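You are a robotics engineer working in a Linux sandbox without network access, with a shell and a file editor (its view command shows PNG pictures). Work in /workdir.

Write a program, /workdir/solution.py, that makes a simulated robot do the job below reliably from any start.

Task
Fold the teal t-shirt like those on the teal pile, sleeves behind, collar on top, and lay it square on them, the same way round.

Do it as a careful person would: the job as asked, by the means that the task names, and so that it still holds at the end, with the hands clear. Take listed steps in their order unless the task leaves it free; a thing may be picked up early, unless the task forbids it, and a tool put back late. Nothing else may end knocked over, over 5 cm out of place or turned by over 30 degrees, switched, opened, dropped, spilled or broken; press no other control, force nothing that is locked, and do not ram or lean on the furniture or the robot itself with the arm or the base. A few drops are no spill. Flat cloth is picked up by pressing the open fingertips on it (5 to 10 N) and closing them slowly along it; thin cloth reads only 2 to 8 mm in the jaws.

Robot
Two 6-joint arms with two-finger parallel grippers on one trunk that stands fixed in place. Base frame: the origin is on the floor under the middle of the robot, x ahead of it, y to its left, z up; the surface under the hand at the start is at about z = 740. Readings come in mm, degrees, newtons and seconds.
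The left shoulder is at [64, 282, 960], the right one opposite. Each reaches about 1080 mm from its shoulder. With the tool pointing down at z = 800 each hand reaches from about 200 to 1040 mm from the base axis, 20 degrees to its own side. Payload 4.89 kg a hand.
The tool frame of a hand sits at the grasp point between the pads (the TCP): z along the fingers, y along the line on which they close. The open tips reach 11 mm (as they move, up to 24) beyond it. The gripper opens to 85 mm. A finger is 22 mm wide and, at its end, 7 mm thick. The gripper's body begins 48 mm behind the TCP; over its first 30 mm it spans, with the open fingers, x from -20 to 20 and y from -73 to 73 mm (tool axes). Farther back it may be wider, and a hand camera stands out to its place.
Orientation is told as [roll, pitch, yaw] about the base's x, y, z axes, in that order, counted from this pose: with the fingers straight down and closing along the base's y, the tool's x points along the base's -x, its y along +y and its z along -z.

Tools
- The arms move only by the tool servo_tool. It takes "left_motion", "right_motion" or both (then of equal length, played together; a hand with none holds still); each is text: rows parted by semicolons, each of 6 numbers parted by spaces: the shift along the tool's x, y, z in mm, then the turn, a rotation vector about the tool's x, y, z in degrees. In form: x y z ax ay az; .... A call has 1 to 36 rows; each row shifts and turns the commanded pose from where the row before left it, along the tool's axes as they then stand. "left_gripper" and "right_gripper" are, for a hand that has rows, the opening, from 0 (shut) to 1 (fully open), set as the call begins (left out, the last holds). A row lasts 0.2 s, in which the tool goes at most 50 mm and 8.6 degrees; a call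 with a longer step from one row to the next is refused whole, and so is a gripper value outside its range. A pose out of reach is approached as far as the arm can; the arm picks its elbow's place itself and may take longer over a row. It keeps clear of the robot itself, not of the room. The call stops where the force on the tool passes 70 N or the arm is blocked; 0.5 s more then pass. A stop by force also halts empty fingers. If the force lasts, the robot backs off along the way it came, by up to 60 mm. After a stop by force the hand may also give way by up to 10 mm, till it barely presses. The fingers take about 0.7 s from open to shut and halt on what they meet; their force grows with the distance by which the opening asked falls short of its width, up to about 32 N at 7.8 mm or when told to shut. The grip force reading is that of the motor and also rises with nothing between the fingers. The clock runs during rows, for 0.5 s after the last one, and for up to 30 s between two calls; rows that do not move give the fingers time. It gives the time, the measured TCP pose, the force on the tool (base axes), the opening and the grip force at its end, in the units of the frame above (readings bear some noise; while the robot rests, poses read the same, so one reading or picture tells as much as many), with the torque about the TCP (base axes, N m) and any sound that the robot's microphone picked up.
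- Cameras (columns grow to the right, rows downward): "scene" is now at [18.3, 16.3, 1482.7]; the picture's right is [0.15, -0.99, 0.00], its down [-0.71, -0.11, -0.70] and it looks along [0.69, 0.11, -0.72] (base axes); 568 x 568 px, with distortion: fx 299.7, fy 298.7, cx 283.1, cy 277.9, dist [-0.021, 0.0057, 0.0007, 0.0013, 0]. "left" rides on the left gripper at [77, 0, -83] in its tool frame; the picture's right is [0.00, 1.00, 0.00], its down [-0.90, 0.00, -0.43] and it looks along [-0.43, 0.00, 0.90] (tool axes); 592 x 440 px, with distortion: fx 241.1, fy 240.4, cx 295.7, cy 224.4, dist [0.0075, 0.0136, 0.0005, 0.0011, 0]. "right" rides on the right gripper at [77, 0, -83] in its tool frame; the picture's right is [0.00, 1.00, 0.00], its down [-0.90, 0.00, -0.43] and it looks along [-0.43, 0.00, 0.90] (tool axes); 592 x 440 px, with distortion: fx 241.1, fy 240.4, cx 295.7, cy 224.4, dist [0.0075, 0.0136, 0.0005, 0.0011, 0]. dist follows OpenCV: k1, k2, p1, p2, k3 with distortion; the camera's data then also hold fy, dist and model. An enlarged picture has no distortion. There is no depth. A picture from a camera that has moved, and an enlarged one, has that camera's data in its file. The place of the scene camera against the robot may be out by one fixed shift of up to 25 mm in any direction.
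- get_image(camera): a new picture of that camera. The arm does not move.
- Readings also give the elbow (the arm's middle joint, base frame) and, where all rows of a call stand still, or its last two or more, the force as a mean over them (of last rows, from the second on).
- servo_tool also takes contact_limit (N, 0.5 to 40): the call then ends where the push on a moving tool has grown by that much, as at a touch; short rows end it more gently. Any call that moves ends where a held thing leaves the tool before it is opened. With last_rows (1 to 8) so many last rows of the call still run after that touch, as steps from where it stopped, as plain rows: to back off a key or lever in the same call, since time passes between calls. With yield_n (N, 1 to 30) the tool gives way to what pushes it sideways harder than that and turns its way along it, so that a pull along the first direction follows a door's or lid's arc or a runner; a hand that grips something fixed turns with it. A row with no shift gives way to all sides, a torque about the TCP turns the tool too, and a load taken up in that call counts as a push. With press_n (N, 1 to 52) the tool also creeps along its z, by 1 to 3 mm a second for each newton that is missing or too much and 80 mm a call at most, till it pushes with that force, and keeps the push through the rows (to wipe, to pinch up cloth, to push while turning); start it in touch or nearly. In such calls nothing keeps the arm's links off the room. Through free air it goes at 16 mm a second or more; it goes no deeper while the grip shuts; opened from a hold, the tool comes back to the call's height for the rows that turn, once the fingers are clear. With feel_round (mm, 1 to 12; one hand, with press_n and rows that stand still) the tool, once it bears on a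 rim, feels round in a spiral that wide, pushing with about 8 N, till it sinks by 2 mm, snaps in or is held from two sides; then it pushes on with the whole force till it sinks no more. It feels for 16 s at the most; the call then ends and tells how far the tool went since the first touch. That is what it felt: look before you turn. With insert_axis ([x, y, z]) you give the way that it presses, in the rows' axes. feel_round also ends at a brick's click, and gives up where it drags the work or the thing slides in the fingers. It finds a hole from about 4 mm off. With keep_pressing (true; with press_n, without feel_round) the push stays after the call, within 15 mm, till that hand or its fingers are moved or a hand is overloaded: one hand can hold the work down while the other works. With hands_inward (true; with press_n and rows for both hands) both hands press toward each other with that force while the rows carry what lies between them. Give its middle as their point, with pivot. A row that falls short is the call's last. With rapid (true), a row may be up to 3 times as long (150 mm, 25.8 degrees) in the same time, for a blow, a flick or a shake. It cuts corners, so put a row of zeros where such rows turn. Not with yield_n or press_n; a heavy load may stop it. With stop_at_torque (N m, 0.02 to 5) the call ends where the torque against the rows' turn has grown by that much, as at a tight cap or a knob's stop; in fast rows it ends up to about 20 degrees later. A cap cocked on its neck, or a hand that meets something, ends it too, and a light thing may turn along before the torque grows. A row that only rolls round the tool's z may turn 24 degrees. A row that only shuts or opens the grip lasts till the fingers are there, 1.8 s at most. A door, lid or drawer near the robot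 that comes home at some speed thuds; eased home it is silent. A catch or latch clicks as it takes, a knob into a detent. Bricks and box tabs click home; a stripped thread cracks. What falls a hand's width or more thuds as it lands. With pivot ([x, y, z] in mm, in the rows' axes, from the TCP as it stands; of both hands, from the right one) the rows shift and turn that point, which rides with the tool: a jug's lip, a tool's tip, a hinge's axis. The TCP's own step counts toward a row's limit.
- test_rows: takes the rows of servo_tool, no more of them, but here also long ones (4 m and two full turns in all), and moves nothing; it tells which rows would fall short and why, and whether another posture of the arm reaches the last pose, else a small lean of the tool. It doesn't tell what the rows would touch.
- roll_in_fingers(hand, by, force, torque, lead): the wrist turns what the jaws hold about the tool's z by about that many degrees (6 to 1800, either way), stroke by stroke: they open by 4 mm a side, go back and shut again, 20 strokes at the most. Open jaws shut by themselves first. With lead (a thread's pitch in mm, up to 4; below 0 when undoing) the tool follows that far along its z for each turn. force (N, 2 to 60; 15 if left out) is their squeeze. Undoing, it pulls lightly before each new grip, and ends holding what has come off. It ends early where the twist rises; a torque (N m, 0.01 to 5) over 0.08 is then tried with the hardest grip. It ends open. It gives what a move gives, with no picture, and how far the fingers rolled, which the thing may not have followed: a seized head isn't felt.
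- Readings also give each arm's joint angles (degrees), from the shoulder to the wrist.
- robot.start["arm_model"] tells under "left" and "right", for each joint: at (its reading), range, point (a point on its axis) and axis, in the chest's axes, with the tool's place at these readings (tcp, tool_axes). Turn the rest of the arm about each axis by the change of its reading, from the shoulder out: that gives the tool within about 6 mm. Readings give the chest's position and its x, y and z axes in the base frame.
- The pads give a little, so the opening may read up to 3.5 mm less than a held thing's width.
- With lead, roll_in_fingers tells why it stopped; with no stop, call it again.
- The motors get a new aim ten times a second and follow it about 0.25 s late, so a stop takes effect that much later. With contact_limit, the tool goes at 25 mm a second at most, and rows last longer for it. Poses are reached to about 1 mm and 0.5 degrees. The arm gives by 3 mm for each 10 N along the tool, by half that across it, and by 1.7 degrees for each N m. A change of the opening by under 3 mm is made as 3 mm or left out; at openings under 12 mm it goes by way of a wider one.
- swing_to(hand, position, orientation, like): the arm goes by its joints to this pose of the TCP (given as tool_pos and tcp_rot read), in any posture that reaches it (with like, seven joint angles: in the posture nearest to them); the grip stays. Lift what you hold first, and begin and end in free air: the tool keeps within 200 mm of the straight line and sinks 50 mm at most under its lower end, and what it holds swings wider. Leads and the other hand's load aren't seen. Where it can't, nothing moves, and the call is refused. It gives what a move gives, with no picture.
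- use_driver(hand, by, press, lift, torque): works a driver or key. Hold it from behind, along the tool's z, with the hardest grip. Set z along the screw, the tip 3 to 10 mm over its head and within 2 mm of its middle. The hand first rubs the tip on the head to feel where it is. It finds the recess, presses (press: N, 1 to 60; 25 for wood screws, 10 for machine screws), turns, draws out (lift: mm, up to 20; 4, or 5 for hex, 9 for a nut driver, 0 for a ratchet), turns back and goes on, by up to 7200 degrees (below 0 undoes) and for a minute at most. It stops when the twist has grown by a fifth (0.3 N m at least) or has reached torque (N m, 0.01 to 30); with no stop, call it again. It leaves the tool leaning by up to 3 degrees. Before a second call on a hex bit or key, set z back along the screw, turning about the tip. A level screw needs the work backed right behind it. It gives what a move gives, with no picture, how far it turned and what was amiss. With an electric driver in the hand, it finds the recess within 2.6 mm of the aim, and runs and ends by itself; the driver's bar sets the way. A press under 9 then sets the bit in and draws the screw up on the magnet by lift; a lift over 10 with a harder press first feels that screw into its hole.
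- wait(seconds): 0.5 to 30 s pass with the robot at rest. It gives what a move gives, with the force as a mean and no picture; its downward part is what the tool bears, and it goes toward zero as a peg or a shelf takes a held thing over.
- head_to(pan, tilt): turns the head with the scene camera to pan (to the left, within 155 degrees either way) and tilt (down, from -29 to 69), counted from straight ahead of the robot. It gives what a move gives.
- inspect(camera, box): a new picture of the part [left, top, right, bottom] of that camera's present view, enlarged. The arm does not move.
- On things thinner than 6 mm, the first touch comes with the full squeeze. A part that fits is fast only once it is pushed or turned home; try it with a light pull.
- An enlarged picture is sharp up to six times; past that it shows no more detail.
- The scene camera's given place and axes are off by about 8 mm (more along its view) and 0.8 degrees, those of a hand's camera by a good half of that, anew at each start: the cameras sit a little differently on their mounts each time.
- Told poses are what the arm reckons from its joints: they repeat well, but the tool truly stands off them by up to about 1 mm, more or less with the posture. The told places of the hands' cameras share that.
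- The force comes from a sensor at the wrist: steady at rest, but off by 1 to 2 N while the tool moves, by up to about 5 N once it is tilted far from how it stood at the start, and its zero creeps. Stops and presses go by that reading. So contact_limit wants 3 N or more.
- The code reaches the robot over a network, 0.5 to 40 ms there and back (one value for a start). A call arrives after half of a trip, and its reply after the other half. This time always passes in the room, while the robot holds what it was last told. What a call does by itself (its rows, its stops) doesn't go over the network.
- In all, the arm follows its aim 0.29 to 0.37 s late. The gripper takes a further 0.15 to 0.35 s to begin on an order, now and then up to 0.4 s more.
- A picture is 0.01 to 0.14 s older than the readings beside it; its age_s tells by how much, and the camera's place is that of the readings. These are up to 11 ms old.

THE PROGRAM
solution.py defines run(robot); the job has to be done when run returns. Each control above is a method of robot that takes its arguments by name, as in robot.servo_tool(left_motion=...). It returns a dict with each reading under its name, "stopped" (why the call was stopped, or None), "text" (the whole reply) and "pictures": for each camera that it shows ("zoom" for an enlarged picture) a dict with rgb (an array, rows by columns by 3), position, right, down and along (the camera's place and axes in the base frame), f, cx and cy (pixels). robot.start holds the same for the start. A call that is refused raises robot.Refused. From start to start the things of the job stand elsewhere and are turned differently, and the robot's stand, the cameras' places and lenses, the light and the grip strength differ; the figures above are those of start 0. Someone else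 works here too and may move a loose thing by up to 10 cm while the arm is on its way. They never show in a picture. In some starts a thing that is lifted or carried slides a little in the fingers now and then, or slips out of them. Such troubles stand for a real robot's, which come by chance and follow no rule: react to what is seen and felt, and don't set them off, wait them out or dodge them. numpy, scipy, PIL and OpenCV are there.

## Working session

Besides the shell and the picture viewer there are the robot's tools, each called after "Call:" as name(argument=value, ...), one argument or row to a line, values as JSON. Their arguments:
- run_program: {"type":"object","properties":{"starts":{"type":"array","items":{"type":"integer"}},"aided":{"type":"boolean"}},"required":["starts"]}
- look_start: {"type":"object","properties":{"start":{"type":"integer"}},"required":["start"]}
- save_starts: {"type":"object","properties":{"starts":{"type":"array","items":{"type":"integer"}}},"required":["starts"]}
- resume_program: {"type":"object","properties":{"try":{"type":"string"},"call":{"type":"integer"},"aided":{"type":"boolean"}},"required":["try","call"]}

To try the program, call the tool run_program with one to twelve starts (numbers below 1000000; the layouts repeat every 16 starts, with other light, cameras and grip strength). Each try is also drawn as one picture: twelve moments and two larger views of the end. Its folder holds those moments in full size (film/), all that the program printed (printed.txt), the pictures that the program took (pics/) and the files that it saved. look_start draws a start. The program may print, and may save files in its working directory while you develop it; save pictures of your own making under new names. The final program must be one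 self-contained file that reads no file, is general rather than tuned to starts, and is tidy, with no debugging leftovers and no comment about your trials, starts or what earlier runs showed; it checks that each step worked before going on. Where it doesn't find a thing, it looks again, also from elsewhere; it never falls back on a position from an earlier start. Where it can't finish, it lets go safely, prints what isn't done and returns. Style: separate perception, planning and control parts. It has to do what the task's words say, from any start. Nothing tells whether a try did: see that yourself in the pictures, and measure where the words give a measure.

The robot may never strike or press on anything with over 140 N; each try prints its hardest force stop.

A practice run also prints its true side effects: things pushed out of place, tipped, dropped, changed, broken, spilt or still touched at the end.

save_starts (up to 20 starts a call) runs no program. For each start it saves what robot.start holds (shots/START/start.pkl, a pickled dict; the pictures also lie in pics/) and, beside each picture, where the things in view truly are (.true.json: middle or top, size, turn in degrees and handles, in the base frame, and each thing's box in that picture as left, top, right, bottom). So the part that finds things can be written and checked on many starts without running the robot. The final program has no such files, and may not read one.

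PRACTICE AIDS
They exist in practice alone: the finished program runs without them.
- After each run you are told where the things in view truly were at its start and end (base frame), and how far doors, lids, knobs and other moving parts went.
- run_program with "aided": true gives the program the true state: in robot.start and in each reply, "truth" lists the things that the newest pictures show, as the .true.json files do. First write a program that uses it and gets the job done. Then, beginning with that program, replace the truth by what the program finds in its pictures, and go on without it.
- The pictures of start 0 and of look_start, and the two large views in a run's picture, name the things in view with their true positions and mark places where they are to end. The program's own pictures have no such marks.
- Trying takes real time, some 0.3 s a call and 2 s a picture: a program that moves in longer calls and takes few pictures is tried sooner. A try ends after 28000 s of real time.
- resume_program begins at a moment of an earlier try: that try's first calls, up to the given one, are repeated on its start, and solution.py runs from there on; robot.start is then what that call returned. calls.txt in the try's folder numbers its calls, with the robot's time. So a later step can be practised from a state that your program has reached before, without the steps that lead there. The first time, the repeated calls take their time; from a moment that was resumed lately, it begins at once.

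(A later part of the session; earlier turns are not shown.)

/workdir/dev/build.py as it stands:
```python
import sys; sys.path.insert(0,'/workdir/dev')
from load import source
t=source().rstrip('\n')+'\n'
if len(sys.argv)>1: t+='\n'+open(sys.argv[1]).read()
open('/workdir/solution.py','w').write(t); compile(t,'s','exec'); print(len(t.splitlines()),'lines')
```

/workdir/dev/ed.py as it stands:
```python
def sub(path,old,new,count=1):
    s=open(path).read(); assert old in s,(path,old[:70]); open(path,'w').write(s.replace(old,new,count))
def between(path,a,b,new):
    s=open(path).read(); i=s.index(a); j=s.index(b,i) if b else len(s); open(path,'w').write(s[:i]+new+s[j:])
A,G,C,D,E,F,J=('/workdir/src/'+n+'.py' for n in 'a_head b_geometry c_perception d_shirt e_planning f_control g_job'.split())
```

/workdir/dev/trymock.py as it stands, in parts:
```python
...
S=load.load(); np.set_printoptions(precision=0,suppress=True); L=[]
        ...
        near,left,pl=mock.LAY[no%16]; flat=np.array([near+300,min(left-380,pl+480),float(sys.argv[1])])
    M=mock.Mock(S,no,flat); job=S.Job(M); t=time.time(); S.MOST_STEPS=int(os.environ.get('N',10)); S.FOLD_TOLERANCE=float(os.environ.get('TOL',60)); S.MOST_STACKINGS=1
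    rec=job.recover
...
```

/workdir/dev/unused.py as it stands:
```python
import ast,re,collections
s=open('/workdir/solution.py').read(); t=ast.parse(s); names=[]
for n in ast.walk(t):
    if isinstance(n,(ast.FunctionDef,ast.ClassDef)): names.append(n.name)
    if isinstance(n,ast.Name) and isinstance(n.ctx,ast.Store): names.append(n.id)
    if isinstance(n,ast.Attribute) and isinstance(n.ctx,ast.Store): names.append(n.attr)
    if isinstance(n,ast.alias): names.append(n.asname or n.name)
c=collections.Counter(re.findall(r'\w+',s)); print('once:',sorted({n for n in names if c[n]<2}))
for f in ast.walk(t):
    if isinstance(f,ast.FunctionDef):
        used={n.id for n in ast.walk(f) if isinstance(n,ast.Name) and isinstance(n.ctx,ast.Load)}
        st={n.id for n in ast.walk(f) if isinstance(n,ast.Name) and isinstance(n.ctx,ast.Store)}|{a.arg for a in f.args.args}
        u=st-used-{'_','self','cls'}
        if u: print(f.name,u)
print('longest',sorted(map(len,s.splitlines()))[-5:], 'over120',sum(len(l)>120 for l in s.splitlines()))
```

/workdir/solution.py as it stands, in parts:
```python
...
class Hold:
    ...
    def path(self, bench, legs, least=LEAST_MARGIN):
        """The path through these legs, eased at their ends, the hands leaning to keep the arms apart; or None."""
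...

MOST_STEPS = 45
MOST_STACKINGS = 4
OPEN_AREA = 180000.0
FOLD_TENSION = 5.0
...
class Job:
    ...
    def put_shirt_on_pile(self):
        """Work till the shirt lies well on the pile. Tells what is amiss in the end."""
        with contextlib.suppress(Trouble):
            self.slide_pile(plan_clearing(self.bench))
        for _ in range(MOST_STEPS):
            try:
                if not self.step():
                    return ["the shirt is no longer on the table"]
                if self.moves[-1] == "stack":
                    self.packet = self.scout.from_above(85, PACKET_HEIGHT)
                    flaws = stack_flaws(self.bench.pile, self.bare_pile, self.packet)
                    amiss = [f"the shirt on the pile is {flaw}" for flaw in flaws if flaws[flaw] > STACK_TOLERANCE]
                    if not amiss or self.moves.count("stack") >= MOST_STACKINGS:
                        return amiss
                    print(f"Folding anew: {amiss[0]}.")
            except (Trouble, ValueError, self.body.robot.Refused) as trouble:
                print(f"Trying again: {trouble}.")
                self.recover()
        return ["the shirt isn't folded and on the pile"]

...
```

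View /tmp/o.png

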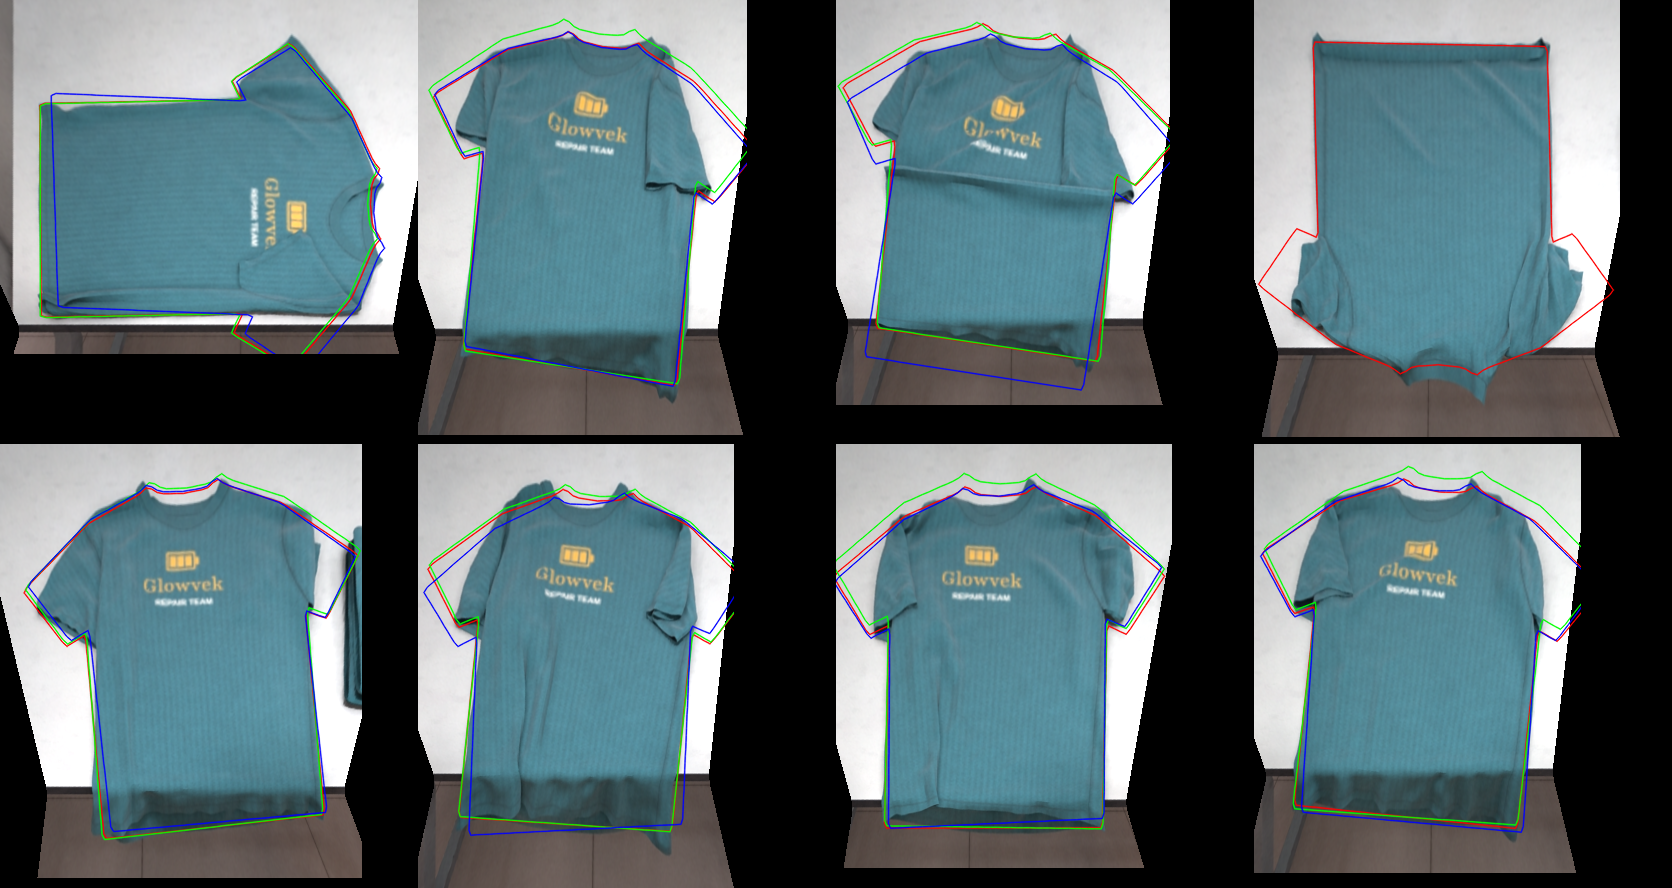

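```bash
cd /workdir && python3 - <<'EOF'
import sys; sys.path.insert(0,'dev')
from ed import *
sub(J,"MOST_STEPS = 45\nMOST_STACKINGS = 4\n","MOST_STEPS, STEPS_TO_FOLD_ANEW = 64, 12\nMOST_STACKINGS = 5\n")
sub(J,"        for _ in range(MOST_STEPS):\n","        for steps_left in reversed(range(MOST_STEPS)):\n")
sub(J,'if not amiss or self.moves.count("stack") >= MOST_STACKINGS:','if not amiss or self.moves.count("stack") >= MOST_STACKINGS or steps_left < STEPS_TO_FOLD_ANEW:')
sub('/workdir/dev/trymock.py',"S.MOST_STACKINGS=1","S.MOST_STACKINGS=int(os.environ.get('ST',1)); S.STEPS_TO_FOLD_ANEW=0")
EOF
python3 dev/build.py; awk 'length>120' solution.py; python3 dev/unused.py; diff /tmp/solution_021.py solution.py
export OMP_NUM_THREADS=1; (ST=2 N=9 timeout 550 python3 dev/trymock.py 0 5 7 > /tmp/m1.txt 2>&1 & ST=2 N=9 timeout 550 python3 dev/trymock.py 0 6 10 > /tmp/m2.txt 2>&1; wait); cat /tmp/m1.txt /tmp/m2.txt
```

```text
2005 lines
once: []
longest [120, 120, 120, 120, 120] over120 0
1016a1017
>     end_height: float = 10.0
1027c1028
<                 (self.step, station(centre, 10)), (SLOW, station(centre, 10, self.slack))]
---
>                 (self.step, station(centre, self.end_height)), (SLOW, station(centre, self.end_height, self.slack))]
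1057c1058
<     room = bench.room(rim, laying.overhang).min(0)
---
>     room = bench.room(np.vstack([rim, (rim[::3] + 2 * rim.mean(0)) / 3]), laying.overhang).min(0)
1087c1088
<     laying = Laying(45, LAY * 1.2, 10, 110) if len(hold.twist) == 2 else Laying(45, CARRY, 0, -20)
---
>     laying = Laying(45, LAY * 1.2, 10, 110) if len(hold.twist) == 2 else Laying(45, CARRY, 0, -20, 30)
1397,1398c1398,1402
< def plan_push(bench, goal, lean):
<     """One hand's path and the pile's shift for sliding it toward a goal with the open fingertips; or None."""
---
> def plan_push(bench, goal, lean, cloth=None):
>     """One hand's path and the pile's shift for sliding it toward a goal; None if it can't or this cloth is in the way.
> 
>     The open fingertips skim the table, so that they meet the lowest shirt and don't wedge in above it.
>     """
1406a1411,1413
>         fingers = tips[0, :2] + np.outer([-50, 0, 50], heading(normal + 90))
>         if cloth is not None and cloth.gap(np.vstack([fingers, evenly(pile.corners(), 50) + shift])).min() < 22:
>             return None
1411c1418
<                 poses = tip_pose(tips, azimuth + wrap(yaw - azimuth), tilt * heading(normal), bench.z + 5, FULL_OPENING)
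---
>                 poses = tip_pose(tips, azimuth + wrap(yaw - azimuth), tilt * heading(normal), bench.z + 2, FULL_OPENING)
1727,1728c1734,1735
< MOST_STEPS = 45
< MOST_STACKINGS = 4
---
> MOST_STEPS, STEPS_TO_FOLD_ANEW = 64, 12
> MOST_STACKINGS = 5
1740c1747
<         self.pile_home = None
---
>         self.pile_home = self.pile_aside = None
1806c1813
<     def slide_pile(self, goal):
---
>     def slide_pile(self, goal, cloth=None):
1810c1817
<             plan = norm(goal - bench.pile.centre) > 20 and plan_push(bench, goal, 25 if self.on_pile else 0)
---
>             plan = norm(goal - bench.pile.centre) > 20 and plan_push(bench, goal, 18 if self.on_pile else 0, cloth)
1924a1932,1933
>                 if pile_is_bare and "push" in self.moves:
>                     self.slide_pile(self.pile_aside, patch)
1952a1962
>         self.pile_aside = plan_clearing(self.bench)
1954,1955c1964,1965
<             self.slide_pile(plan_clearing(self.bench))
<         for _ in range(MOST_STEPS):
---
>             self.slide_pile(self.pile_aside)
>         for steps_left in reversed(range(MOST_STEPS)):
1963c1973
<                     if not amiss or self.moves.count("stack") >= MOST_STACKINGS:
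---
>                     if not amiss or self.moves.count("stack") >= MOST_STACKINGS or steps_left < STEPS_TO_FOLD_ANEW:
1978c1988,1989
<             except Trouble:
---
>             except Trouble as trouble:
>                 print(f"Trying again: {trouble}.")
Folding anew: the shirt on the pile is too narrow.
Not done: the shirt isn't folded and on the pile.
5 490 ['shoulder and shoulder', 'across', 'push', 'stack', 'one corner', 'ends', 'apex', 'shoulder and shoulder', 'hem and hem'] clock 224 real 57 x -287..289 y 270..916 neck [-207.  620.] pile moved 2 [] 0 
     u30 [-6. -1.]; u30 [-6. -1.]; edge shoulder and shoulder; lay [1063.    8.   90.]; u30 [-6. -1.]; uinf [-6.  0.]; u8 [-1.  0.]; halve [775. 424. -10.]; flaws [ 8.  3. -2.  1.  4.]; stack True 1 right [-145.  240.]; push (['right'], array([-145.,  240.])); flaws [ 6.  3. -2.  3.  3.]; stack True 1 right [0. 0.]; final [  1. -11.  23.   8.  23.]; lay [1063. -248.   90.]; push (['right'], array([ 145., -239.])); lay [999.  72. 100.]; lay [1095.   40.   90.]; u40 [-6. -1.]; uinf [-5. -1.]; edge shoulder and shoulder; lay [967.   8.  90.]; u30 [-6.  0.]; u30 [-6.  0.]; uinf [-3.  1.]; edge hem and hem; lay [1063.    8.   90.]
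Folding anew: the shirt on the pile is off the middle.
Not done: the shirt isn't folded and on the pile.
7 385 ['shoulder and shoulder', 'across', 'push', 'stack', 'one corner', 'ends', 'apex', 'apex', 'one corner'] clock 254 real 60 x -292..124 y 275..857 neck [-204.  508.] pile moved 1 [] 0 
     u30 [-6. -1.]; u30 [-6. -1.]; edge shoulder and shoulder; lay [1021.   40.   90.]; u30 [-6. -0.]; u32 [-6.  0.]; u9 [-1.  0.]; halve [637. 264.  20.]; flaws [ 7.  1. -2.  2.  2.]; stack True -1 right [-36. 156.]; push (['right'], array([-36., 156.])); flaws [ 7.  1. -2.  2.  2.]; stack True -1 right [0. 0.]; final [  5. -11.  21.  12.  47.]; lay [797.   8.  90.]; push (['right'], array([  36., -155.])); lay [797. 168.  80.]; lay [541. 264.  50.]; lay [925. 104.  90.]; lay [445. 392.  90.]
Folding anew: the shirt on the pile is sticking out.
Not done: the shirt isn't folded and on the pile.
6 405 ['shoulder and shoulder', 'across', 'push', 'stack', 'one corner', 'ends', 'apex', 'hem and cuff', 'shoulder and shoulder'] clock 254 real 69 x -100..550 y 159..749 neck [510. 368.] pile moved 1 ['t=231 margin -12 [[883, 464, 866, -142, 10, 0], [447, 460, 864, -94, 9, 34]]'] 1 
     u30 [-6. -2.]; u30 [-6. -1.]; edge shoulder and shoulder; lay [1007.   72.   80.]; u30 [-6. -0.]; u36 [-5.  1.]; u9 [-1. -0.]; halve [655. 296.  20.]; flaws [5. 1. 0. 1. 2.]; stack True -1 right [-58. 149.]; push (['right'], array([-58., 149.])); flaws [5. 2. 1. 1. 2.]; stack True -1 right [0. 0.]; final [19.  8. 21. 35. 34.]; lay [527. 520.  90.]; push (['right'], array([  57., -147.])); lay [879. 168.  90.]; lay [431.  40.  90.]; u18 [-2.  1.]; u19 [-4.  1.]; edge hem and cuff (1.1s); lay [687. 520. -10.] (2.0s); u23 [-4. -2.]; u24 [-4. -1.]; edge shoulder and shoulder; lay [1007.   40.   90.]
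Folding anew: the shirt on the pile is too narrow.
Not done: the shirt isn't folded and on the pile.
10 200 ['hem and cuff', 'shoulder and shoulder', 'across', 'stack', 'one corner', 'ends', 'apex', 'hem and hem', 'shoulder and shoulder'] clock 343 real 72 x -238..406 y 103..576 neck [378. 315.] pile moved 1 [] 0 
     push (['left'], array([  -0., -192.])); u30 [-6. -1.]; u30 [-6. -1.]; edge hem and cuff (1.7s); lay [613. 554.   0.]; u30 [-6.  0.]; u32 [-6.  1.]; edge shoulder and shoulder; lay [293. 362.  80.]; u18 [ 0. -1.]; u15 [-1. -0.]; u14 [-0. -1.]; halve [581. 362. 160.]; flaws [6. 1. 0. 1. 2.]; stack True -1 right [0. 0.]; final [ -0. -18.  21.   8.  52.]; lay [453. 426.  90.]; lay [741. 266.  90.]; lay [325. 362.  80.] (1.6s); u30 [-6. -9.]; u24 [ 1. -8.]; edge hem and hem (1.5s); lay [613. 554.   0.]; u26 [-2. -9.]; u25 [-0. -9.]; edge shoulder and shoulder; lay [805. 298.  90.] (1.9s); push (['right'], array([ -1., 193.])); push (['left'], array([ -3., -33.])); push (['left'], array([ -3., -33.])); push (['left'], array([ -3., -33.])); push (['left'], array([ -3., -33.])); push (['left'], array([ -3., -33.])); push (['left'], array([ -3., -33.])); push (['left'], array([ -3., -33.])); push (['left'], array([ -3., -33.])); push (['left'], array([ -3., -33.])); push (['left'], array([ -3., -33.])); push (['left'], array([ -3., -33.]))
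```

```bash
cd /workdir && cp solution.py /tmp/solution_024.py && rm -rf /tmp/src_024 && cp -r src /tmp/src_024 && tail -4 solution.py
```

```text
def run(robot):
    Job(robot).run()
```

Call:
run_program(
  starts=[112,113,114,115,116,117,118,119,120,121,122,123],
)

```text
start 112: the program ran to its end; ended at 268 s after 167 calls; force stops 0; side effects: none; picture: runs/024_start112/film.png
truly, at the start (base frame, mm): teal t-shirt middle [597.0, -36.0, 781.0], its own corners (two of the hem, then the upper outer ends) [[460.0, 6.0, 742.0], [596.0, -17.0, 741.0], [512.0, -114.0, 743.0], [526.0, 42.0, 741.0]], the middle of its top edge [737.0, -43.0, 749.0], 13% lying open; folded teal t-shirt middle [565.0, -487.0, 769.0], turned -86.0 degrees; folded teal t-shirt middle [569.0, -480.0, 749.0], turned -89.0 degrees
truly, at the end (base frame, mm): teal t-shirt middle [540.0, -484.0, 791.0], its own corners (two of the hem, then the upper outer ends) [[646.0, -485.0, 788.0], [662.0, -564.0, 792.0], [588.0, -449.0, 792.0], [617.0, -516.0, 780.0]], the middle of its top edge [729.0, -470.0, 781.0], 30% lying open; folded teal t-shirt middle [560.0, -480.0, 769.0], turned -86.0 degrees

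start 113: the program ran to its end; ended at 238 s after 144 calls; force stops 0; side effects: none; picture: runs/024_start113/film.png
truly, at the start (base frame, mm): teal t-shirt middle [447.0, 52.0, 781.0], its own corners (two of the hem, then the upper outer ends) [[306.0, 73.0, 742.0], [444.0, 70.0, 741.0], [375.0, -38.0, 743.0], [366.0, 119.0, 741.0]], the middle of its top edge [587.0, 66.0, 749.0], 13% lying open; folded teal t-shirt middle [575.0, -436.0, 769.0], turned -100.0 degrees; folded teal t-shirt middle [579.0, -433.0, 749.0], turned -102.0 degrees
truly, at the end (base frame, mm): teal t-shirt middle [557.0, -433.0, 790.0], its own corners (two of the hem, then the upper outer ends) [[676.0, -428.0, 784.0], [662.0, -519.0, 789.0], [620.0, -422.0, 780.0], [604.0, -476.0, 795.0]], the middle of its top edge [745.0, -469.0, 781.0], 31% lying open; folded teal t-shirt middle [575.0, -436.0, 769.0], turned -100.0 degrees; folded teal t-shirt middle [579.0, -433.0, 749.0], turned -102.0 degrees

start 114: the program ran to its end; ended at 1718 s after 950 calls; force stops 0; side effects: none; picture: runs/024_start114/film.png
truly, at the start (base frame, mm): teal t-shirt middle [765.0, -89.0, 781.0], its own corners (two of the hem, then the upper outer ends) [[640.0, -20.0, 742.0], [769.0, -71.0, 741.0], [665.0, -148.0, 743.0], [712.0, 2.0, 741.0]], the middle of its top edge [901.0, -125.0, 749.0], 13% lying open; folded teal t-shirt middle [762.0, -591.0, 769.0], turned -103.0 degrees; folded teal t-shirt middle [766.0, -584.0, 749.0], turned -106.0 degrees
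truly, at the end (base frame, mm): teal t-shirt middle [750.0, -586.0, 790.0], its own corners (two of the hem, then the upper outer ends) [[893.0, -563.0, 784.0], [862.0, -665.0, 787.0], [810.0, -566.0, 793.0], [778.0, -634.0, 784.0]], the middle of its top edge [919.0, -631.0, 781.0], 30% lying open
Trying again: stopped in row 5 (left hand): the held thing left the tool; the commanded pose is now the measured one.
Folding anew: the shirt on the pile is over the edge.
Folding anew: the shirt on the pile is over the edge.
Folding anew: the shirt on the pile is over the edge.
Trying again: the cloth slipped out of the fingers.

start 115: the program ran to its end; ended at 656 s after 366 calls; force stops 0; side effects: none; picture: runs/024_start115/film.png
truly, at the start (base frame, mm): teal t-shirt middle [625.0, -256.0, 781.0], its own corners (two of the hem, then the upper outer ends) [[491.0, -208.0, 742.0], [626.0, -237.0, 741.0], [537.0, -330.0, 743.0], [559.0, -175.0, 741.0]], the middle of its top edge [765.0, -270.0, 749.0], 13% lying open; folded teal t-shirt middle [710.0, -571.0, 769.0], turned -91.0 degrees; folded teal t-shirt middle [715.0, -569.0, 749.0], turned -94.0 degrees
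truly, at the end (base frame, mm): teal t-shirt middle [679.0, -562.0, 790.0], its own corners (two of the hem, then the upper outer ends) [[761.0, -585.0, 792.0], [793.0, -667.0, 790.0], [750.0, -527.0, 789.0], [754.0, -580.0, 780.0]], the middle of its top edge [875.0, -562.0, 781.0], 30% lying open
Folding anew: the shirt on the pile is off the middle.

start 116: the program ran to its end; ended at 1040 s after 596 calls; force stops 0; side effects: none; picture: runs/024_start116/film.png
truly, at the start (base frame, mm): teal t-shirt middle [707.0, -156.0, 781.0], its own corners (two of the hem, then the upper outer ends) [[599.0, -61.0, 742.0], [715.0, -139.0, 741.0], [597.0, -192.0, 743.0], [675.0, -56.0, 741.0]], the middle of its top edge [832.0, -220.0, 749.0], 13% lying open; folded teal t-shirt middle [714.0, -523.0, 769.0], turned -110.0 degrees; folded teal t-shirt middle [717.0, -511.0, 749.0], turned -112.0 degrees
truly, at the end (base frame, mm): teal t-shirt middle [680.0, -505.0, 791.0], its own corners (two of the hem, then the upper outer ends) [[805.0, -532.0, 781.0], [766.0, -628.0, 790.0], [744.0, -505.0, 798.0], [751.0, -525.0, 781.0]], the middle of its top edge [860.0, -539.0, 783.0], 29% lying open
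Folding anew: the shirt on the pile is over the edge.
Trying again: the cloth slipped out of the fingers.
Trying again: the fingers caught no cloth.
Trying again: the fingers caught no cloth.
Trying again: the fingers caught no cloth.

start 117: the program ran to its end; ended at 509 s after 286 calls; force stops 0; side effects: none; picture: runs/024_start117/film.png
truly, at the start (base frame, mm): teal t-shirt middle [731.0, -188.0, 781.0], its own corners (two of the hem, then the upper outer ends) [[589.0, -203.0, 742.0], [724.0, -171.0, 741.0], [684.0, -293.0, 743.0], [636.0, -144.0, 741.0]], the middle of its top edge [863.0, -139.0, 749.0], 13% lying open
truly, at the end (base frame, mm): teal t-shirt middle [815.0, -524.0, 789.0], its own corners (two of the hem, then the upper outer ends) [[963.0, -460.0, 781.0], [957.0, -572.0, 781.0], [874.0, -489.0, 780.0], [869.0, -540.0, 796.0]], the middle of its top edge [998.0, -520.0, 781.0], 30% lying open

start 118: the program ran to its end; ended at 585 s after 338 calls; force stops 0; side effects: none; picture: runs/024_start118/film.png
truly, at the start (base frame, mm): teal t-shirt middle [713.0, -66.0, 781.0], its own corners (two of the hem, then the upper outer ends) [[592.0, 10.0, 742.0], [717.0, -48.0, 741.0], [610.0, -119.0, 743.0], [665.0, 28.0, 741.0]], the middle of its top edge [846.0, -109.0, 749.0], 13% lying open; folded teal t-shirt middle [684.0, -452.0, 769.0], turned -69.0 degrees; folded teal t-shirt middle [683.0, -452.0, 749.0], turned -72.0 degrees
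truly, at the end (base frame, mm): teal t-shirt middle [665.0, -450.0, 791.0], its own corners (two of the hem, then the upper outer ends) [[783.0, -395.0, 781.0], [806.0, -461.0, 783.0], [717.0, -417.0, 800.0], [723.0, -461.0, 786.0]], the middle of its top edge [836.0, -377.0, 781.0], 30% lying open
Folding anew: the shirt on the pile is sticking out.

start 119: the program ran to its end; ended at 542 s after 317 calls; force stops 0; side effects: none; picture: runs/024_start119/film.png
truly, at the start (base frame, mm): teal t-shirt middle [690.0, 13.0, 781.0], its own corners (two of the hem, then the upper outer ends) [[550.0, 43.0, 742.0], [688.0, 31.0, 741.0], [612.0, -72.0, 743.0], [613.0, 84.0, 741.0]], the middle of its top edge [830.0, 18.0, 749.0], 13% lying open
truly, at the end (base frame, mm): teal t-shirt middle [708.0, -477.0, 790.0], its own corners (two of the hem, then the upper outer ends) [[860.0, -433.0, 781.0], [832.0, -529.0, 780.0], [756.0, -452.0, 796.0], [765.0, -513.0, 780.0]], the middle of its top edge [888.0, -495.0, 781.0], 30% lying open
Folding anew: the shirt on the pile is over the edge.

start 120: the program ran to its end; ended at 640 s after 354 calls; force stops 0; side effects: none; picture: runs/024_start120/film.png
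truly, at the start (base frame, mm): teal t-shirt middle [669.0, 1.0, 781.0], its own corners (two of the hem, then the upper outer ends) [[528.0, 26.0, 742.0], [667.0, 19.0, 741.0], [594.0, -87.0, 743.0], [590.0, 70.0, 741.0]], the middle of its top edge [809.0, 10.0, 749.0], 13% lying open; folded teal t-shirt middle [712.0, -553.0, 769.0], turned -85.0 degrees; folded teal t-shirt middle [716.0, -545.0, 749.0], turned -88.0 degrees
truly, at the end (base frame, mm): teal t-shirt middle [674.0, -551.0, 790.0], its own corners (two of the hem, then the upper outer ends) [[801.0, -504.0, 787.0], [809.0, -599.0, 784.0], [729.0, -516.0, 793.0], [742.0, -563.0, 783.0]], the middle of its top edge [857.0, -528.0, 781.0], 29% lying open
Folding anew: the shirt on the pile is over the edge.

start 121: the program ran to its end; ended at 307 s after 173 calls; force stops 0; side effects: none; picture: runs/024_start121/film.png
truly, at the start (base frame, mm): teal t-shirt middle [440.0, 232.0, 781.0], its own corners (two of the hem, then the upper outer ends) [[298.0, 217.0, 742.0], [433.0, 249.0, 741.0], [393.0, 127.0, 743.0], [345.0, 276.0, 741.0]], the middle of its top edge [572.0, 280.0, 749.0], 13% lying open; folded teal t-shirt middle [480.0, -151.0, 769.0], turned -84.0 degrees; folded teal t-shirt middle [483.0, -141.0, 749.0], turned -86.0 degrees
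truly, at the end (base frame, mm): teal t-shirt middle [456.0, -143.0, 789.0], its own corners (two of the hem, then the upper outer ends) [[574.0, -92.0, 781.0], [593.0, -196.0, 782.0], [505.0, -110.0, 795.0], [536.0, -168.0, 780.0]], the middle of its top edge [644.0, -121.0, 781.0], 31% lying open

start 122: the program ran to its end; ended at 419 s after 237 calls; force stops 0; side effects: none; picture: runs/024_start122/film.png
truly, at the start (base frame, mm): teal t-shirt middle [509.0, 290.0, 781.0], its own corners (two of the hem, then the upper outer ends) [[369.0, 317.0, 742.0], [507.0, 309.0, 741.0], [433.0, 203.0, 743.0], [431.0, 360.0, 741.0]], the middle of its top edge [650.0, 297.0, 749.0], 13% lying open; folded teal t-shirt middle [428.0, -34.0, 769.0], turned -97.0 degrees; folded teal t-shirt middle [432.0, -34.0, 749.0], turned -100.0 degrees
truly, at the end (base frame, mm): teal t-shirt middle [407.0, -35.0, 790.0], its own corners (two of the hem, then the upper outer ends) [[516.0, -20.0, 784.0], [524.0, -89.0, 783.0], [477.0, -25.0, 801.0], [471.0, -63.0, 781.0]], the middle of its top edge [600.0, -39.0, 782.0], 30% lying open

start 123: the program ran to its end; ended at 281 s after 172 calls; force stops 0; side effects: none; picture: runs/024_start123/film.png
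truly, at the start (base frame, mm): teal t-shirt middle [700.0, -1.0, 781.0], its own corners (two of the hem, then the upper outer ends) [[560.0, 29.0, 742.0], [698.0, 17.0, 741.0], [622.0, -86.0, 743.0], [623.0, 70.0, 741.0]], the middle of its top edge [841.0, 4.0, 749.0], 13% lying open; folded teal t-shirt middle [652.0, -544.0, 769.0], turned -78.0 degrees; folded teal t-shirt middle [654.0, -534.0, 749.0], turned -81.0 degrees
truly, at the end (base frame, mm): teal t-shirt middle [637.0, -534.0, 791.0], its own corners (two of the hem, then the upper outer ends) [[748.0, -486.0, 785.0], [762.0, -595.0, 788.0], [684.0, -508.0, 798.0], [727.0, -553.0, 785.0]], the middle of its top edge [828.0, -508.0, 781.0], 31% lying open
```

```bash
cd /workdir && cmp solution.py /tmp/solution_024.py && echo same && ls tries 2>/dev/null | tail -15; OMP_NUM_THREADS=1 timeout 500 python3 dev/clean.py '024_*'
```

```text
same
112 0 bare 354x279 loaded x -185..184 y -142..140 {'over the': 8, 'too larg': 7, 'too narr': 13, 'sticking': 7, 'off the ': 10}
113 0 bare 358x280 loaded x -182..186 y -154..153 {'over the': 14, 'too larg': 19, 'too narr': 2, 'sticking': 11, 'off the ': 8}
114 0 bare 361x284 loaded x -177..194 y -150..167 {'over the': 25, 'too larg': 25, 'too narr': 6, 'sticking': 22, 'off the ': 11}
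114 1 bare 361x284 loaded x -180..194 y -147..166 {'over the': 24, 'too larg': 21, 'too narr': 7, 'sticking': 16, 'off the ': 19}
114 2 bare 361x284 loaded x -173..192 y -144..168 {'over the': 24, 'too larg': 20, 'too narr': 7, 'sticking': 27, 'off the ': 3}
114 3 bare 361x284 loaded x -180..184 y -149..155 {'over the': 12, 'too larg': 12, 'too narr': 7, 'sticking': 11, 'off the ': 6}
115 0 bare 354x278 loaded x -173..181 y -141..138 {'over the': 4, 'too larg': -7, 'too narr': 11, 'sticking': 7, 'off the ': 27}
115 1 bare 353x278 loaded x -188..189 y -143..137 {'over the': 12, 'too larg': 15, 'too narr': 11, 'sticking': 14, 'off the ': 7}
116 0 bare 359x281 loaded x -203..179 y -146..146 {'over the': 23, 'too larg': 15, 'too narr': 7, 'sticking': 21, 'off the ': 12}
116 1 bare 357x282 loaded x -191..179 y -144..146 {'over the': 13, 'too larg': 5, 'too narr': 12, 'sticking': 17, 'off the ': 13}
117 0 bare 354x281 loaded x -173..188 y -152..145 {'over the': 12, 'too larg': 8, 'too narr': 7, 'sticking': 10, 'off the ': 4}
118 0 bare 355x278 loaded x -187..189 y -148..162 {'over the': 24, 'too larg': 24, 'too narr': 7, 'sticking': 33, 'off the ': 13}
118 1 bare 354x278 loaded x -186..180 y -145..144 {'over the': 9, 'too larg': 4, 'too narr': 6, 'sticking': 9, 'off the ': 6}
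119 0 bare 357x281 loaded x -199..192 y -150..148 {'over the': 21, 'too larg': 26, 'too narr': 5, 'sticking': 19, 'off the ': 16}
119 1 bare 358x280 loaded x -170..194 y -147..150 {'over the': 15, 'too larg': 10, 'too narr': 9, 'sticking': 15, 'off the ': 2}
120 0 bare 353x278 loaded x -184..177 y -140..165 {'over the': 26, 'too larg': 18, 'too narr': 9, 'sticking': 24, 'off the ': 2}
120 1 bare 353x278 loaded x -194..174 y -143..140 {'over the': 18, 'too larg': 6, 'too narr': 11, 'sticking': 15, 'off the ': 16}
121 0 bare 363x284 loaded x -184..184 y -148..159 {'over the': 18, 'too larg': 15, 'too narr': 11, 'sticking': 8, 'off the ': 16}
122 0 bare 356x280 loaded x -190..183 y -139..143 {'over the': 11, 'too larg': 9, 'too narr': 15, 'sticking': 10, 'off the ': 18}
123 0 bare 361x281 loaded x -187..192 y -149..156 {'over the': 16, 'too larg': 16, 'too narr': 11, 'sticking': 16, 'off the ': 12}
```

```bash
cd /workdir && cat dev/endviews.py; cat dev/clean.py; ls
```

```text
import sys,glob; sys.path.insert(0,'/workdir/dev')
import numpy as np,cv2,load
ims=[]
for d in sorted(sum((glob.glob('/workdir/runs/'+g) for g in sys.argv[1].split(',')),[])):
    im=cv2.imread(d+'/film.png')[600:]
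    for half in (im[:,:640],im[:,640:]):
        m=(half[...,0]>200)&(half[...,2]>200)&(half[...,1]<80)
        if m.sum()<20: c=np.zeros((230,230,3),'u1')
        else:
            ys,xs=np.nonzero(m); cx,cy=(xs.min()+xs.max())/2,(ys.min()+ys.max())/2; r=max(np.ptp(xs),np.ptp(ys))*0.7+6
            c=cv2.resize(cv2.getRectSubPix(half,(int(2*r),int(2*r)),(float(cx),float(cy))),(230,230),interpolation=cv2.INTER_CUBIC)
        cv2.putText(c,d[-3:],(3,18),0,.6,(0,0,255),2); ims.append(c)
cv2.imwrite('/tmp/o.png',load.tile(ims,6))
"""reads the pictures of runs made with the clean program"""
import sys,glob,json,os,re; sys.path.insert(0,'/workdir/dev')
import numpy as np,cv2,load
S=load.load(); np.set_printoptions(precision=0,suppress=True)
def pics(d):
    out=[]
    for f in sorted(glob.glob(d+'/pics/*.png'),key=lambda f:int(os.path.basename(f).split('_')[0])):
        n,c=os.path.basename(f)[:-4].split('_'); out.append((int(n),c,f))
    return out
def picture(f):
    p=json.load(open(f[:-4]+'.json')); p['rgb']=cv2.imread(f)[...,::-1].copy(); return p
def downs(d):
    P=pics(d); return [b[2] for a,b in zip(P,P[1:]) if a[1] in('left','right') and b[1]=='zoom' and b[0]==a[0]+1]
def patch_of(f,z):
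    cam=S.Camera(picture(f)); c=cam.cast(cam.position+cam.axes@np.append((np.array(cam.rgb.shape[1::-1])/2-cam.middle)/cam.focal,1),z)
    v=S.PlaneView.level(cam,c-330,c+330,z); return S.Patch.largest(v,S.norm(v.grid-c)>300)
def frame_of(p):
    (cx,cy),(a,b),ang=cv2.minAreaRect(p.outline.astype('f4'))
    if a<b: a,b,ang=b,a,ang+90
    if abs(S.wrap(ang))>90: ang+=180
    R=S.Rect(np.array([cx,cy]),S.wrap(ang),a,b); q=R.local(p.outline)
    sl=[np.polyfit(*q[(np.abs(q[:,0])<130)&(s*q[:,1]>100)].T,1)[0] for s in(1,-1)]
    R.angle+=np.degrees(np.mean(sl)); return R
def rectified(f,T,z):
    cam=S.Camera(picture(f)); g=np.stack(np.meshgrid(np.arange(215,-235,-1.),np.arange(185,-185,-1.),indexing='ij'),-1); im,_=cam.sample(cam.rgb,S.at_height(T.place(g),z))
    l=im.astype(np.float32).mean(-1); m=np.median(l[100:350,80:290]); im=np.clip(im[...,::-1]*(110/m),0,255); im=np.clip((im-110)*1.8+120,0,255).astype('u1').copy()
    cv2.rectangle(im,(185-143,215-186),(185+143,215+186),(0,0,255),1); return im
if __name__=='__main__':
    ims=[]
    for d in sorted(sum((glob.glob('/workdir/runs/'+g) for g in sys.argv[1].split(',')),[])):
        F=downs(d); pairs=list(zip(F[::2],F[1::2]))
        for i,(bare,loaded) in enumerate(pairs):
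            p0,p1=patch_of(bare,770),patch_of(loaded,798); T=frame_of(p0); q=T.local(p1.outline)
            fl=S.stack_flaws(T,p0,p1)
            print(d[-3:],i,'bare %.0fx%.0f'%(T.length,T.width),'loaded x %.0f..%.0f y %.0f..%.0f'%(q[:,0].min(),q[:,0].max(),q[:,1].min(),q[:,1].max()),{k[:8]:round(float(v)) for k,v in fl.items()})
            if len(sys.argv)>2 or i==len(pairs)-1:
                im=rectified(loaded,T,792); cv2.putText(im,d[-3:]+'.%d'%i,(3,18),0,.6,(0,0,0),2); ims.append(im)
    cv2.imwrite('/tmp/o.png',load.tile(ims,4 if len(ims)<13 else 5))
dev
pics
runs
shots
solution.py
src
src_strip_backup
start0
```

View /tmp/o.png

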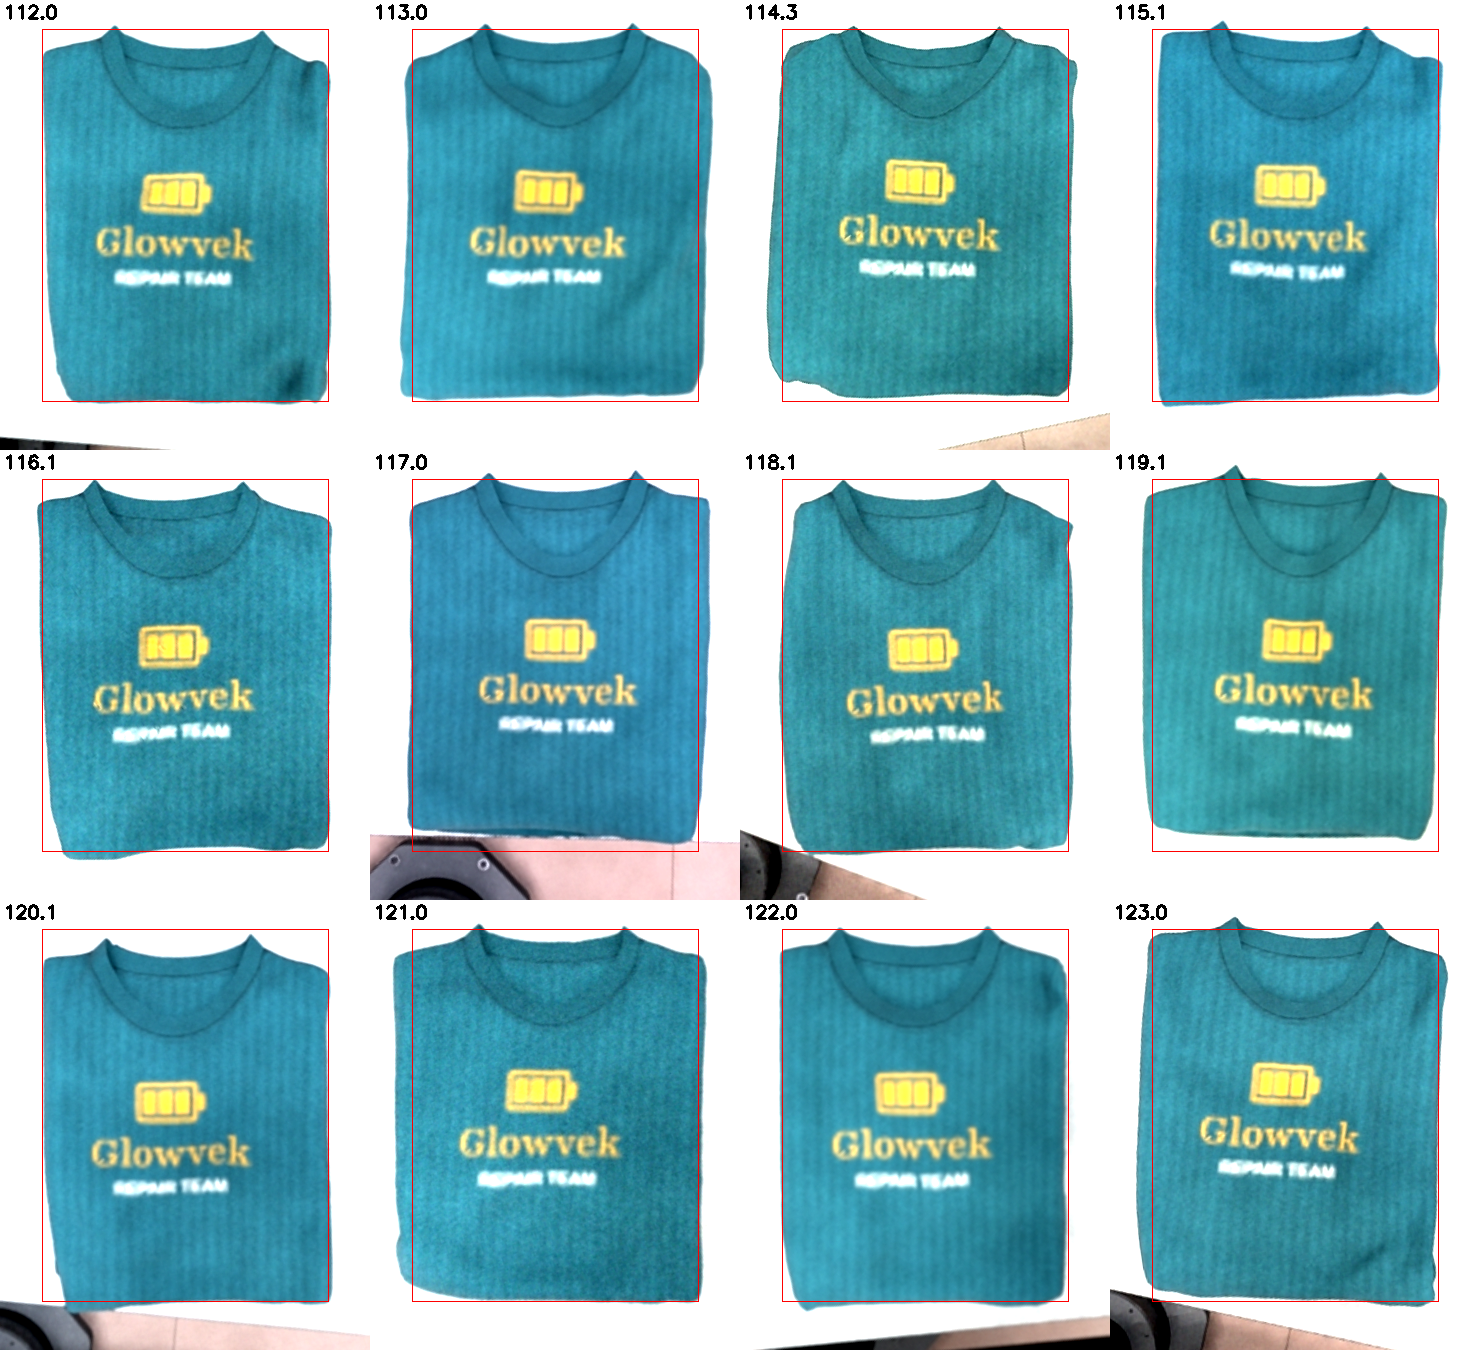

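```bash
cd /workdir && python3 dev/endviews.py '024_*' && cp /tmp/o.png /tmp/end024.png; for d in runs/024_*; do echo $d $(ls $d) ; ls $d/pics/*.png | tail -4 | xargs -n1 basename | tr '\n' ' '; echo; done; grep -n "def stack_flaws" -A45 solution.py
```

```text
runs/024_start112 calls.txt film film.png pics printed.txt solution.py
180_right.png 181_zoom.png 188_scene.png 189_zoom.png 
runs/024_start113 calls.txt film film.png pics printed.txt solution.py
130_right.png 131_zoom.png 164_right.png 165_zoom.png 
runs/024_start114 calls.txt film film.png pics printed.txt solution.py
974_scene.png 975_zoom.png 979_scene.png 980_zoom.png 
runs/024_start115 calls.txt film film.png pics printed.txt solution.py
385_right.png 386_zoom.png 393_scene.png 394_zoom.png 
runs/024_start116 calls.txt film film.png pics printed.txt solution.py
614_right.png 615_zoom.png 621_scene.png 622_zoom.png 
runs/024_start117 calls.txt film film.png pics printed.txt solution.py
310_scene.png 311_zoom.png 315_scene.png 316_zoom.png 
runs/024_start118 calls.txt film film.png pics printed.txt solution.py
362_right.png 363_zoom.png 369_scene.png 370_zoom.png 
runs/024_start119 calls.txt film film.png pics printed.txt solution.py
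338_right.png 339_zoom.png 345_scene.png 346_zoom.png 
runs/024_start120 calls.txt film film.png pics printed.txt solution.py
373_right.png 374_zoom.png 381_scene.png 382_zoom.png 
runs/024_start121 calls.txt film film.png pics printed.txt solution.py
190_right.png 191_zoom.png 198_scene.png 199_zoom.png 
runs/024_start122 calls.txt film film.png pics printed.txt solution.py
258_right.png 259_zoom.png 265_scene.png 266_zoom.png 
runs/024_start123 calls.txt film film.png pics printed.txt solution.py
187_right.png 188_zoom.png 195_scene.png 196_zoom.png 
707:def stack_flaws(pile, bare, loaded):
708-    """How far the shirt on the pile is from lying square on it, in mm, from like views before and after.
709-
710-    Where the shirt is narrower than the pile, the outline is the pile's, which shrinks in the higher plane.
711-    """
712-    if bare is None or loaded is None or loaded.logo is None:
713-        return {"not lying flat with its print up": np.inf}
714-    below, above = pile.local(bare.outline), pile.local(loaded.outline)
715-    middle = [below[:, 0].max() + LOGO[0] + 9, (below[:, 1].min() + below[:, 1].max()) / 2]
716-    folds = [-above[:, 0], above[:, 1], -above[:, 1]]
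717-    spine = pile.place(joined(np.arange(-140, 121, 20), 0))
718-    cover = [np.percentile([(loaded.edge_from(place, way) - bare.edge_from(place, way)) @ way for place in spine], 85)
719-             for way in heading(pile.angle + np.array([90, -90]))]
720-    return {"over the edge": max(*(above.max(0) - below.max(0)), *(below.min(0) - above.min(0))),
721-            "too large": (np.ptp(above, axis=0) - np.ptp(below, axis=0)).max() - 8,
722-            "too narrow": 15 - min(cover),
723-            "sticking out": 1.4 * max(edge.max() - np.median(edge[edge > edge.max() - 40]) for edge in folds),
724-            "off the middle": np.abs((pile.local(loaded.logo) - middle) * [0.8, 1]).max()}
725-
726-
727-def hanging_patch(camera, centre, angle, pile_corners):
728-    """The cloth in the upright plane through the fingertips, as [drop, way along the hands' line]."""
729-    along, down = np.append(heading(angle), 0), np.array([0, 0, -1.0])
730-    view = PlaneView(camera, (-40, -520), (860, 520), lambda g: centre + g[..., :1] * down + g[..., 1:] * along)
731-    normal, rays = np.cross(along, down), pile_corners - camera.position
732-    hits = camera.position + rays * ((centre - camera.position) @ normal / (rays @ normal))[:, None] - centre
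733-    return Patch.largest(view, view.inside(hull_of(np.stack([hits @ down, hits @ along], -1))))
734-
735-
736-# ----------------------------------------------------------------------------------------
737-# Planning: room for the arms, grasps and paths
738-# ----------------------------------------------------------------------------------------
739-# A path is a list of legs; a leg is (mm a row, {hand: pose}). A leg without poses is a pause.
740-
741-FAST, CARRY, LAY, SLOW = 130.0, 70.0, 42.0, 20.0
742-STILL = (SLOW, {})
743-LOOKOUT = {hand: np.array([500.0, SIDE[hand] * 350, 1180, 0, 0, 0]) for hand in HANDS}
744-ASIDE = {hand: np.array([380.0, SIDE[hand] * 560, 1150, 0, 0, 0]) for hand in HANDS}
745-HOVER = 100.0
746-LAYER, PACKET_HEIGHT, DRAPE_RADIUS = 3.0, 20.0, 25.0
747-LEAST_MARGIN = -8.0
748-LEANS = np.vstack([[0, 0], 14 * heading(np.arange(0, 360, 60)), 28 * heading(np.arange(30, 360, 60))])
749-
750-
751-def shortfall(margin, wanted):
752-    return np.maximum(wanted - margin, 0.0) ** 2
```

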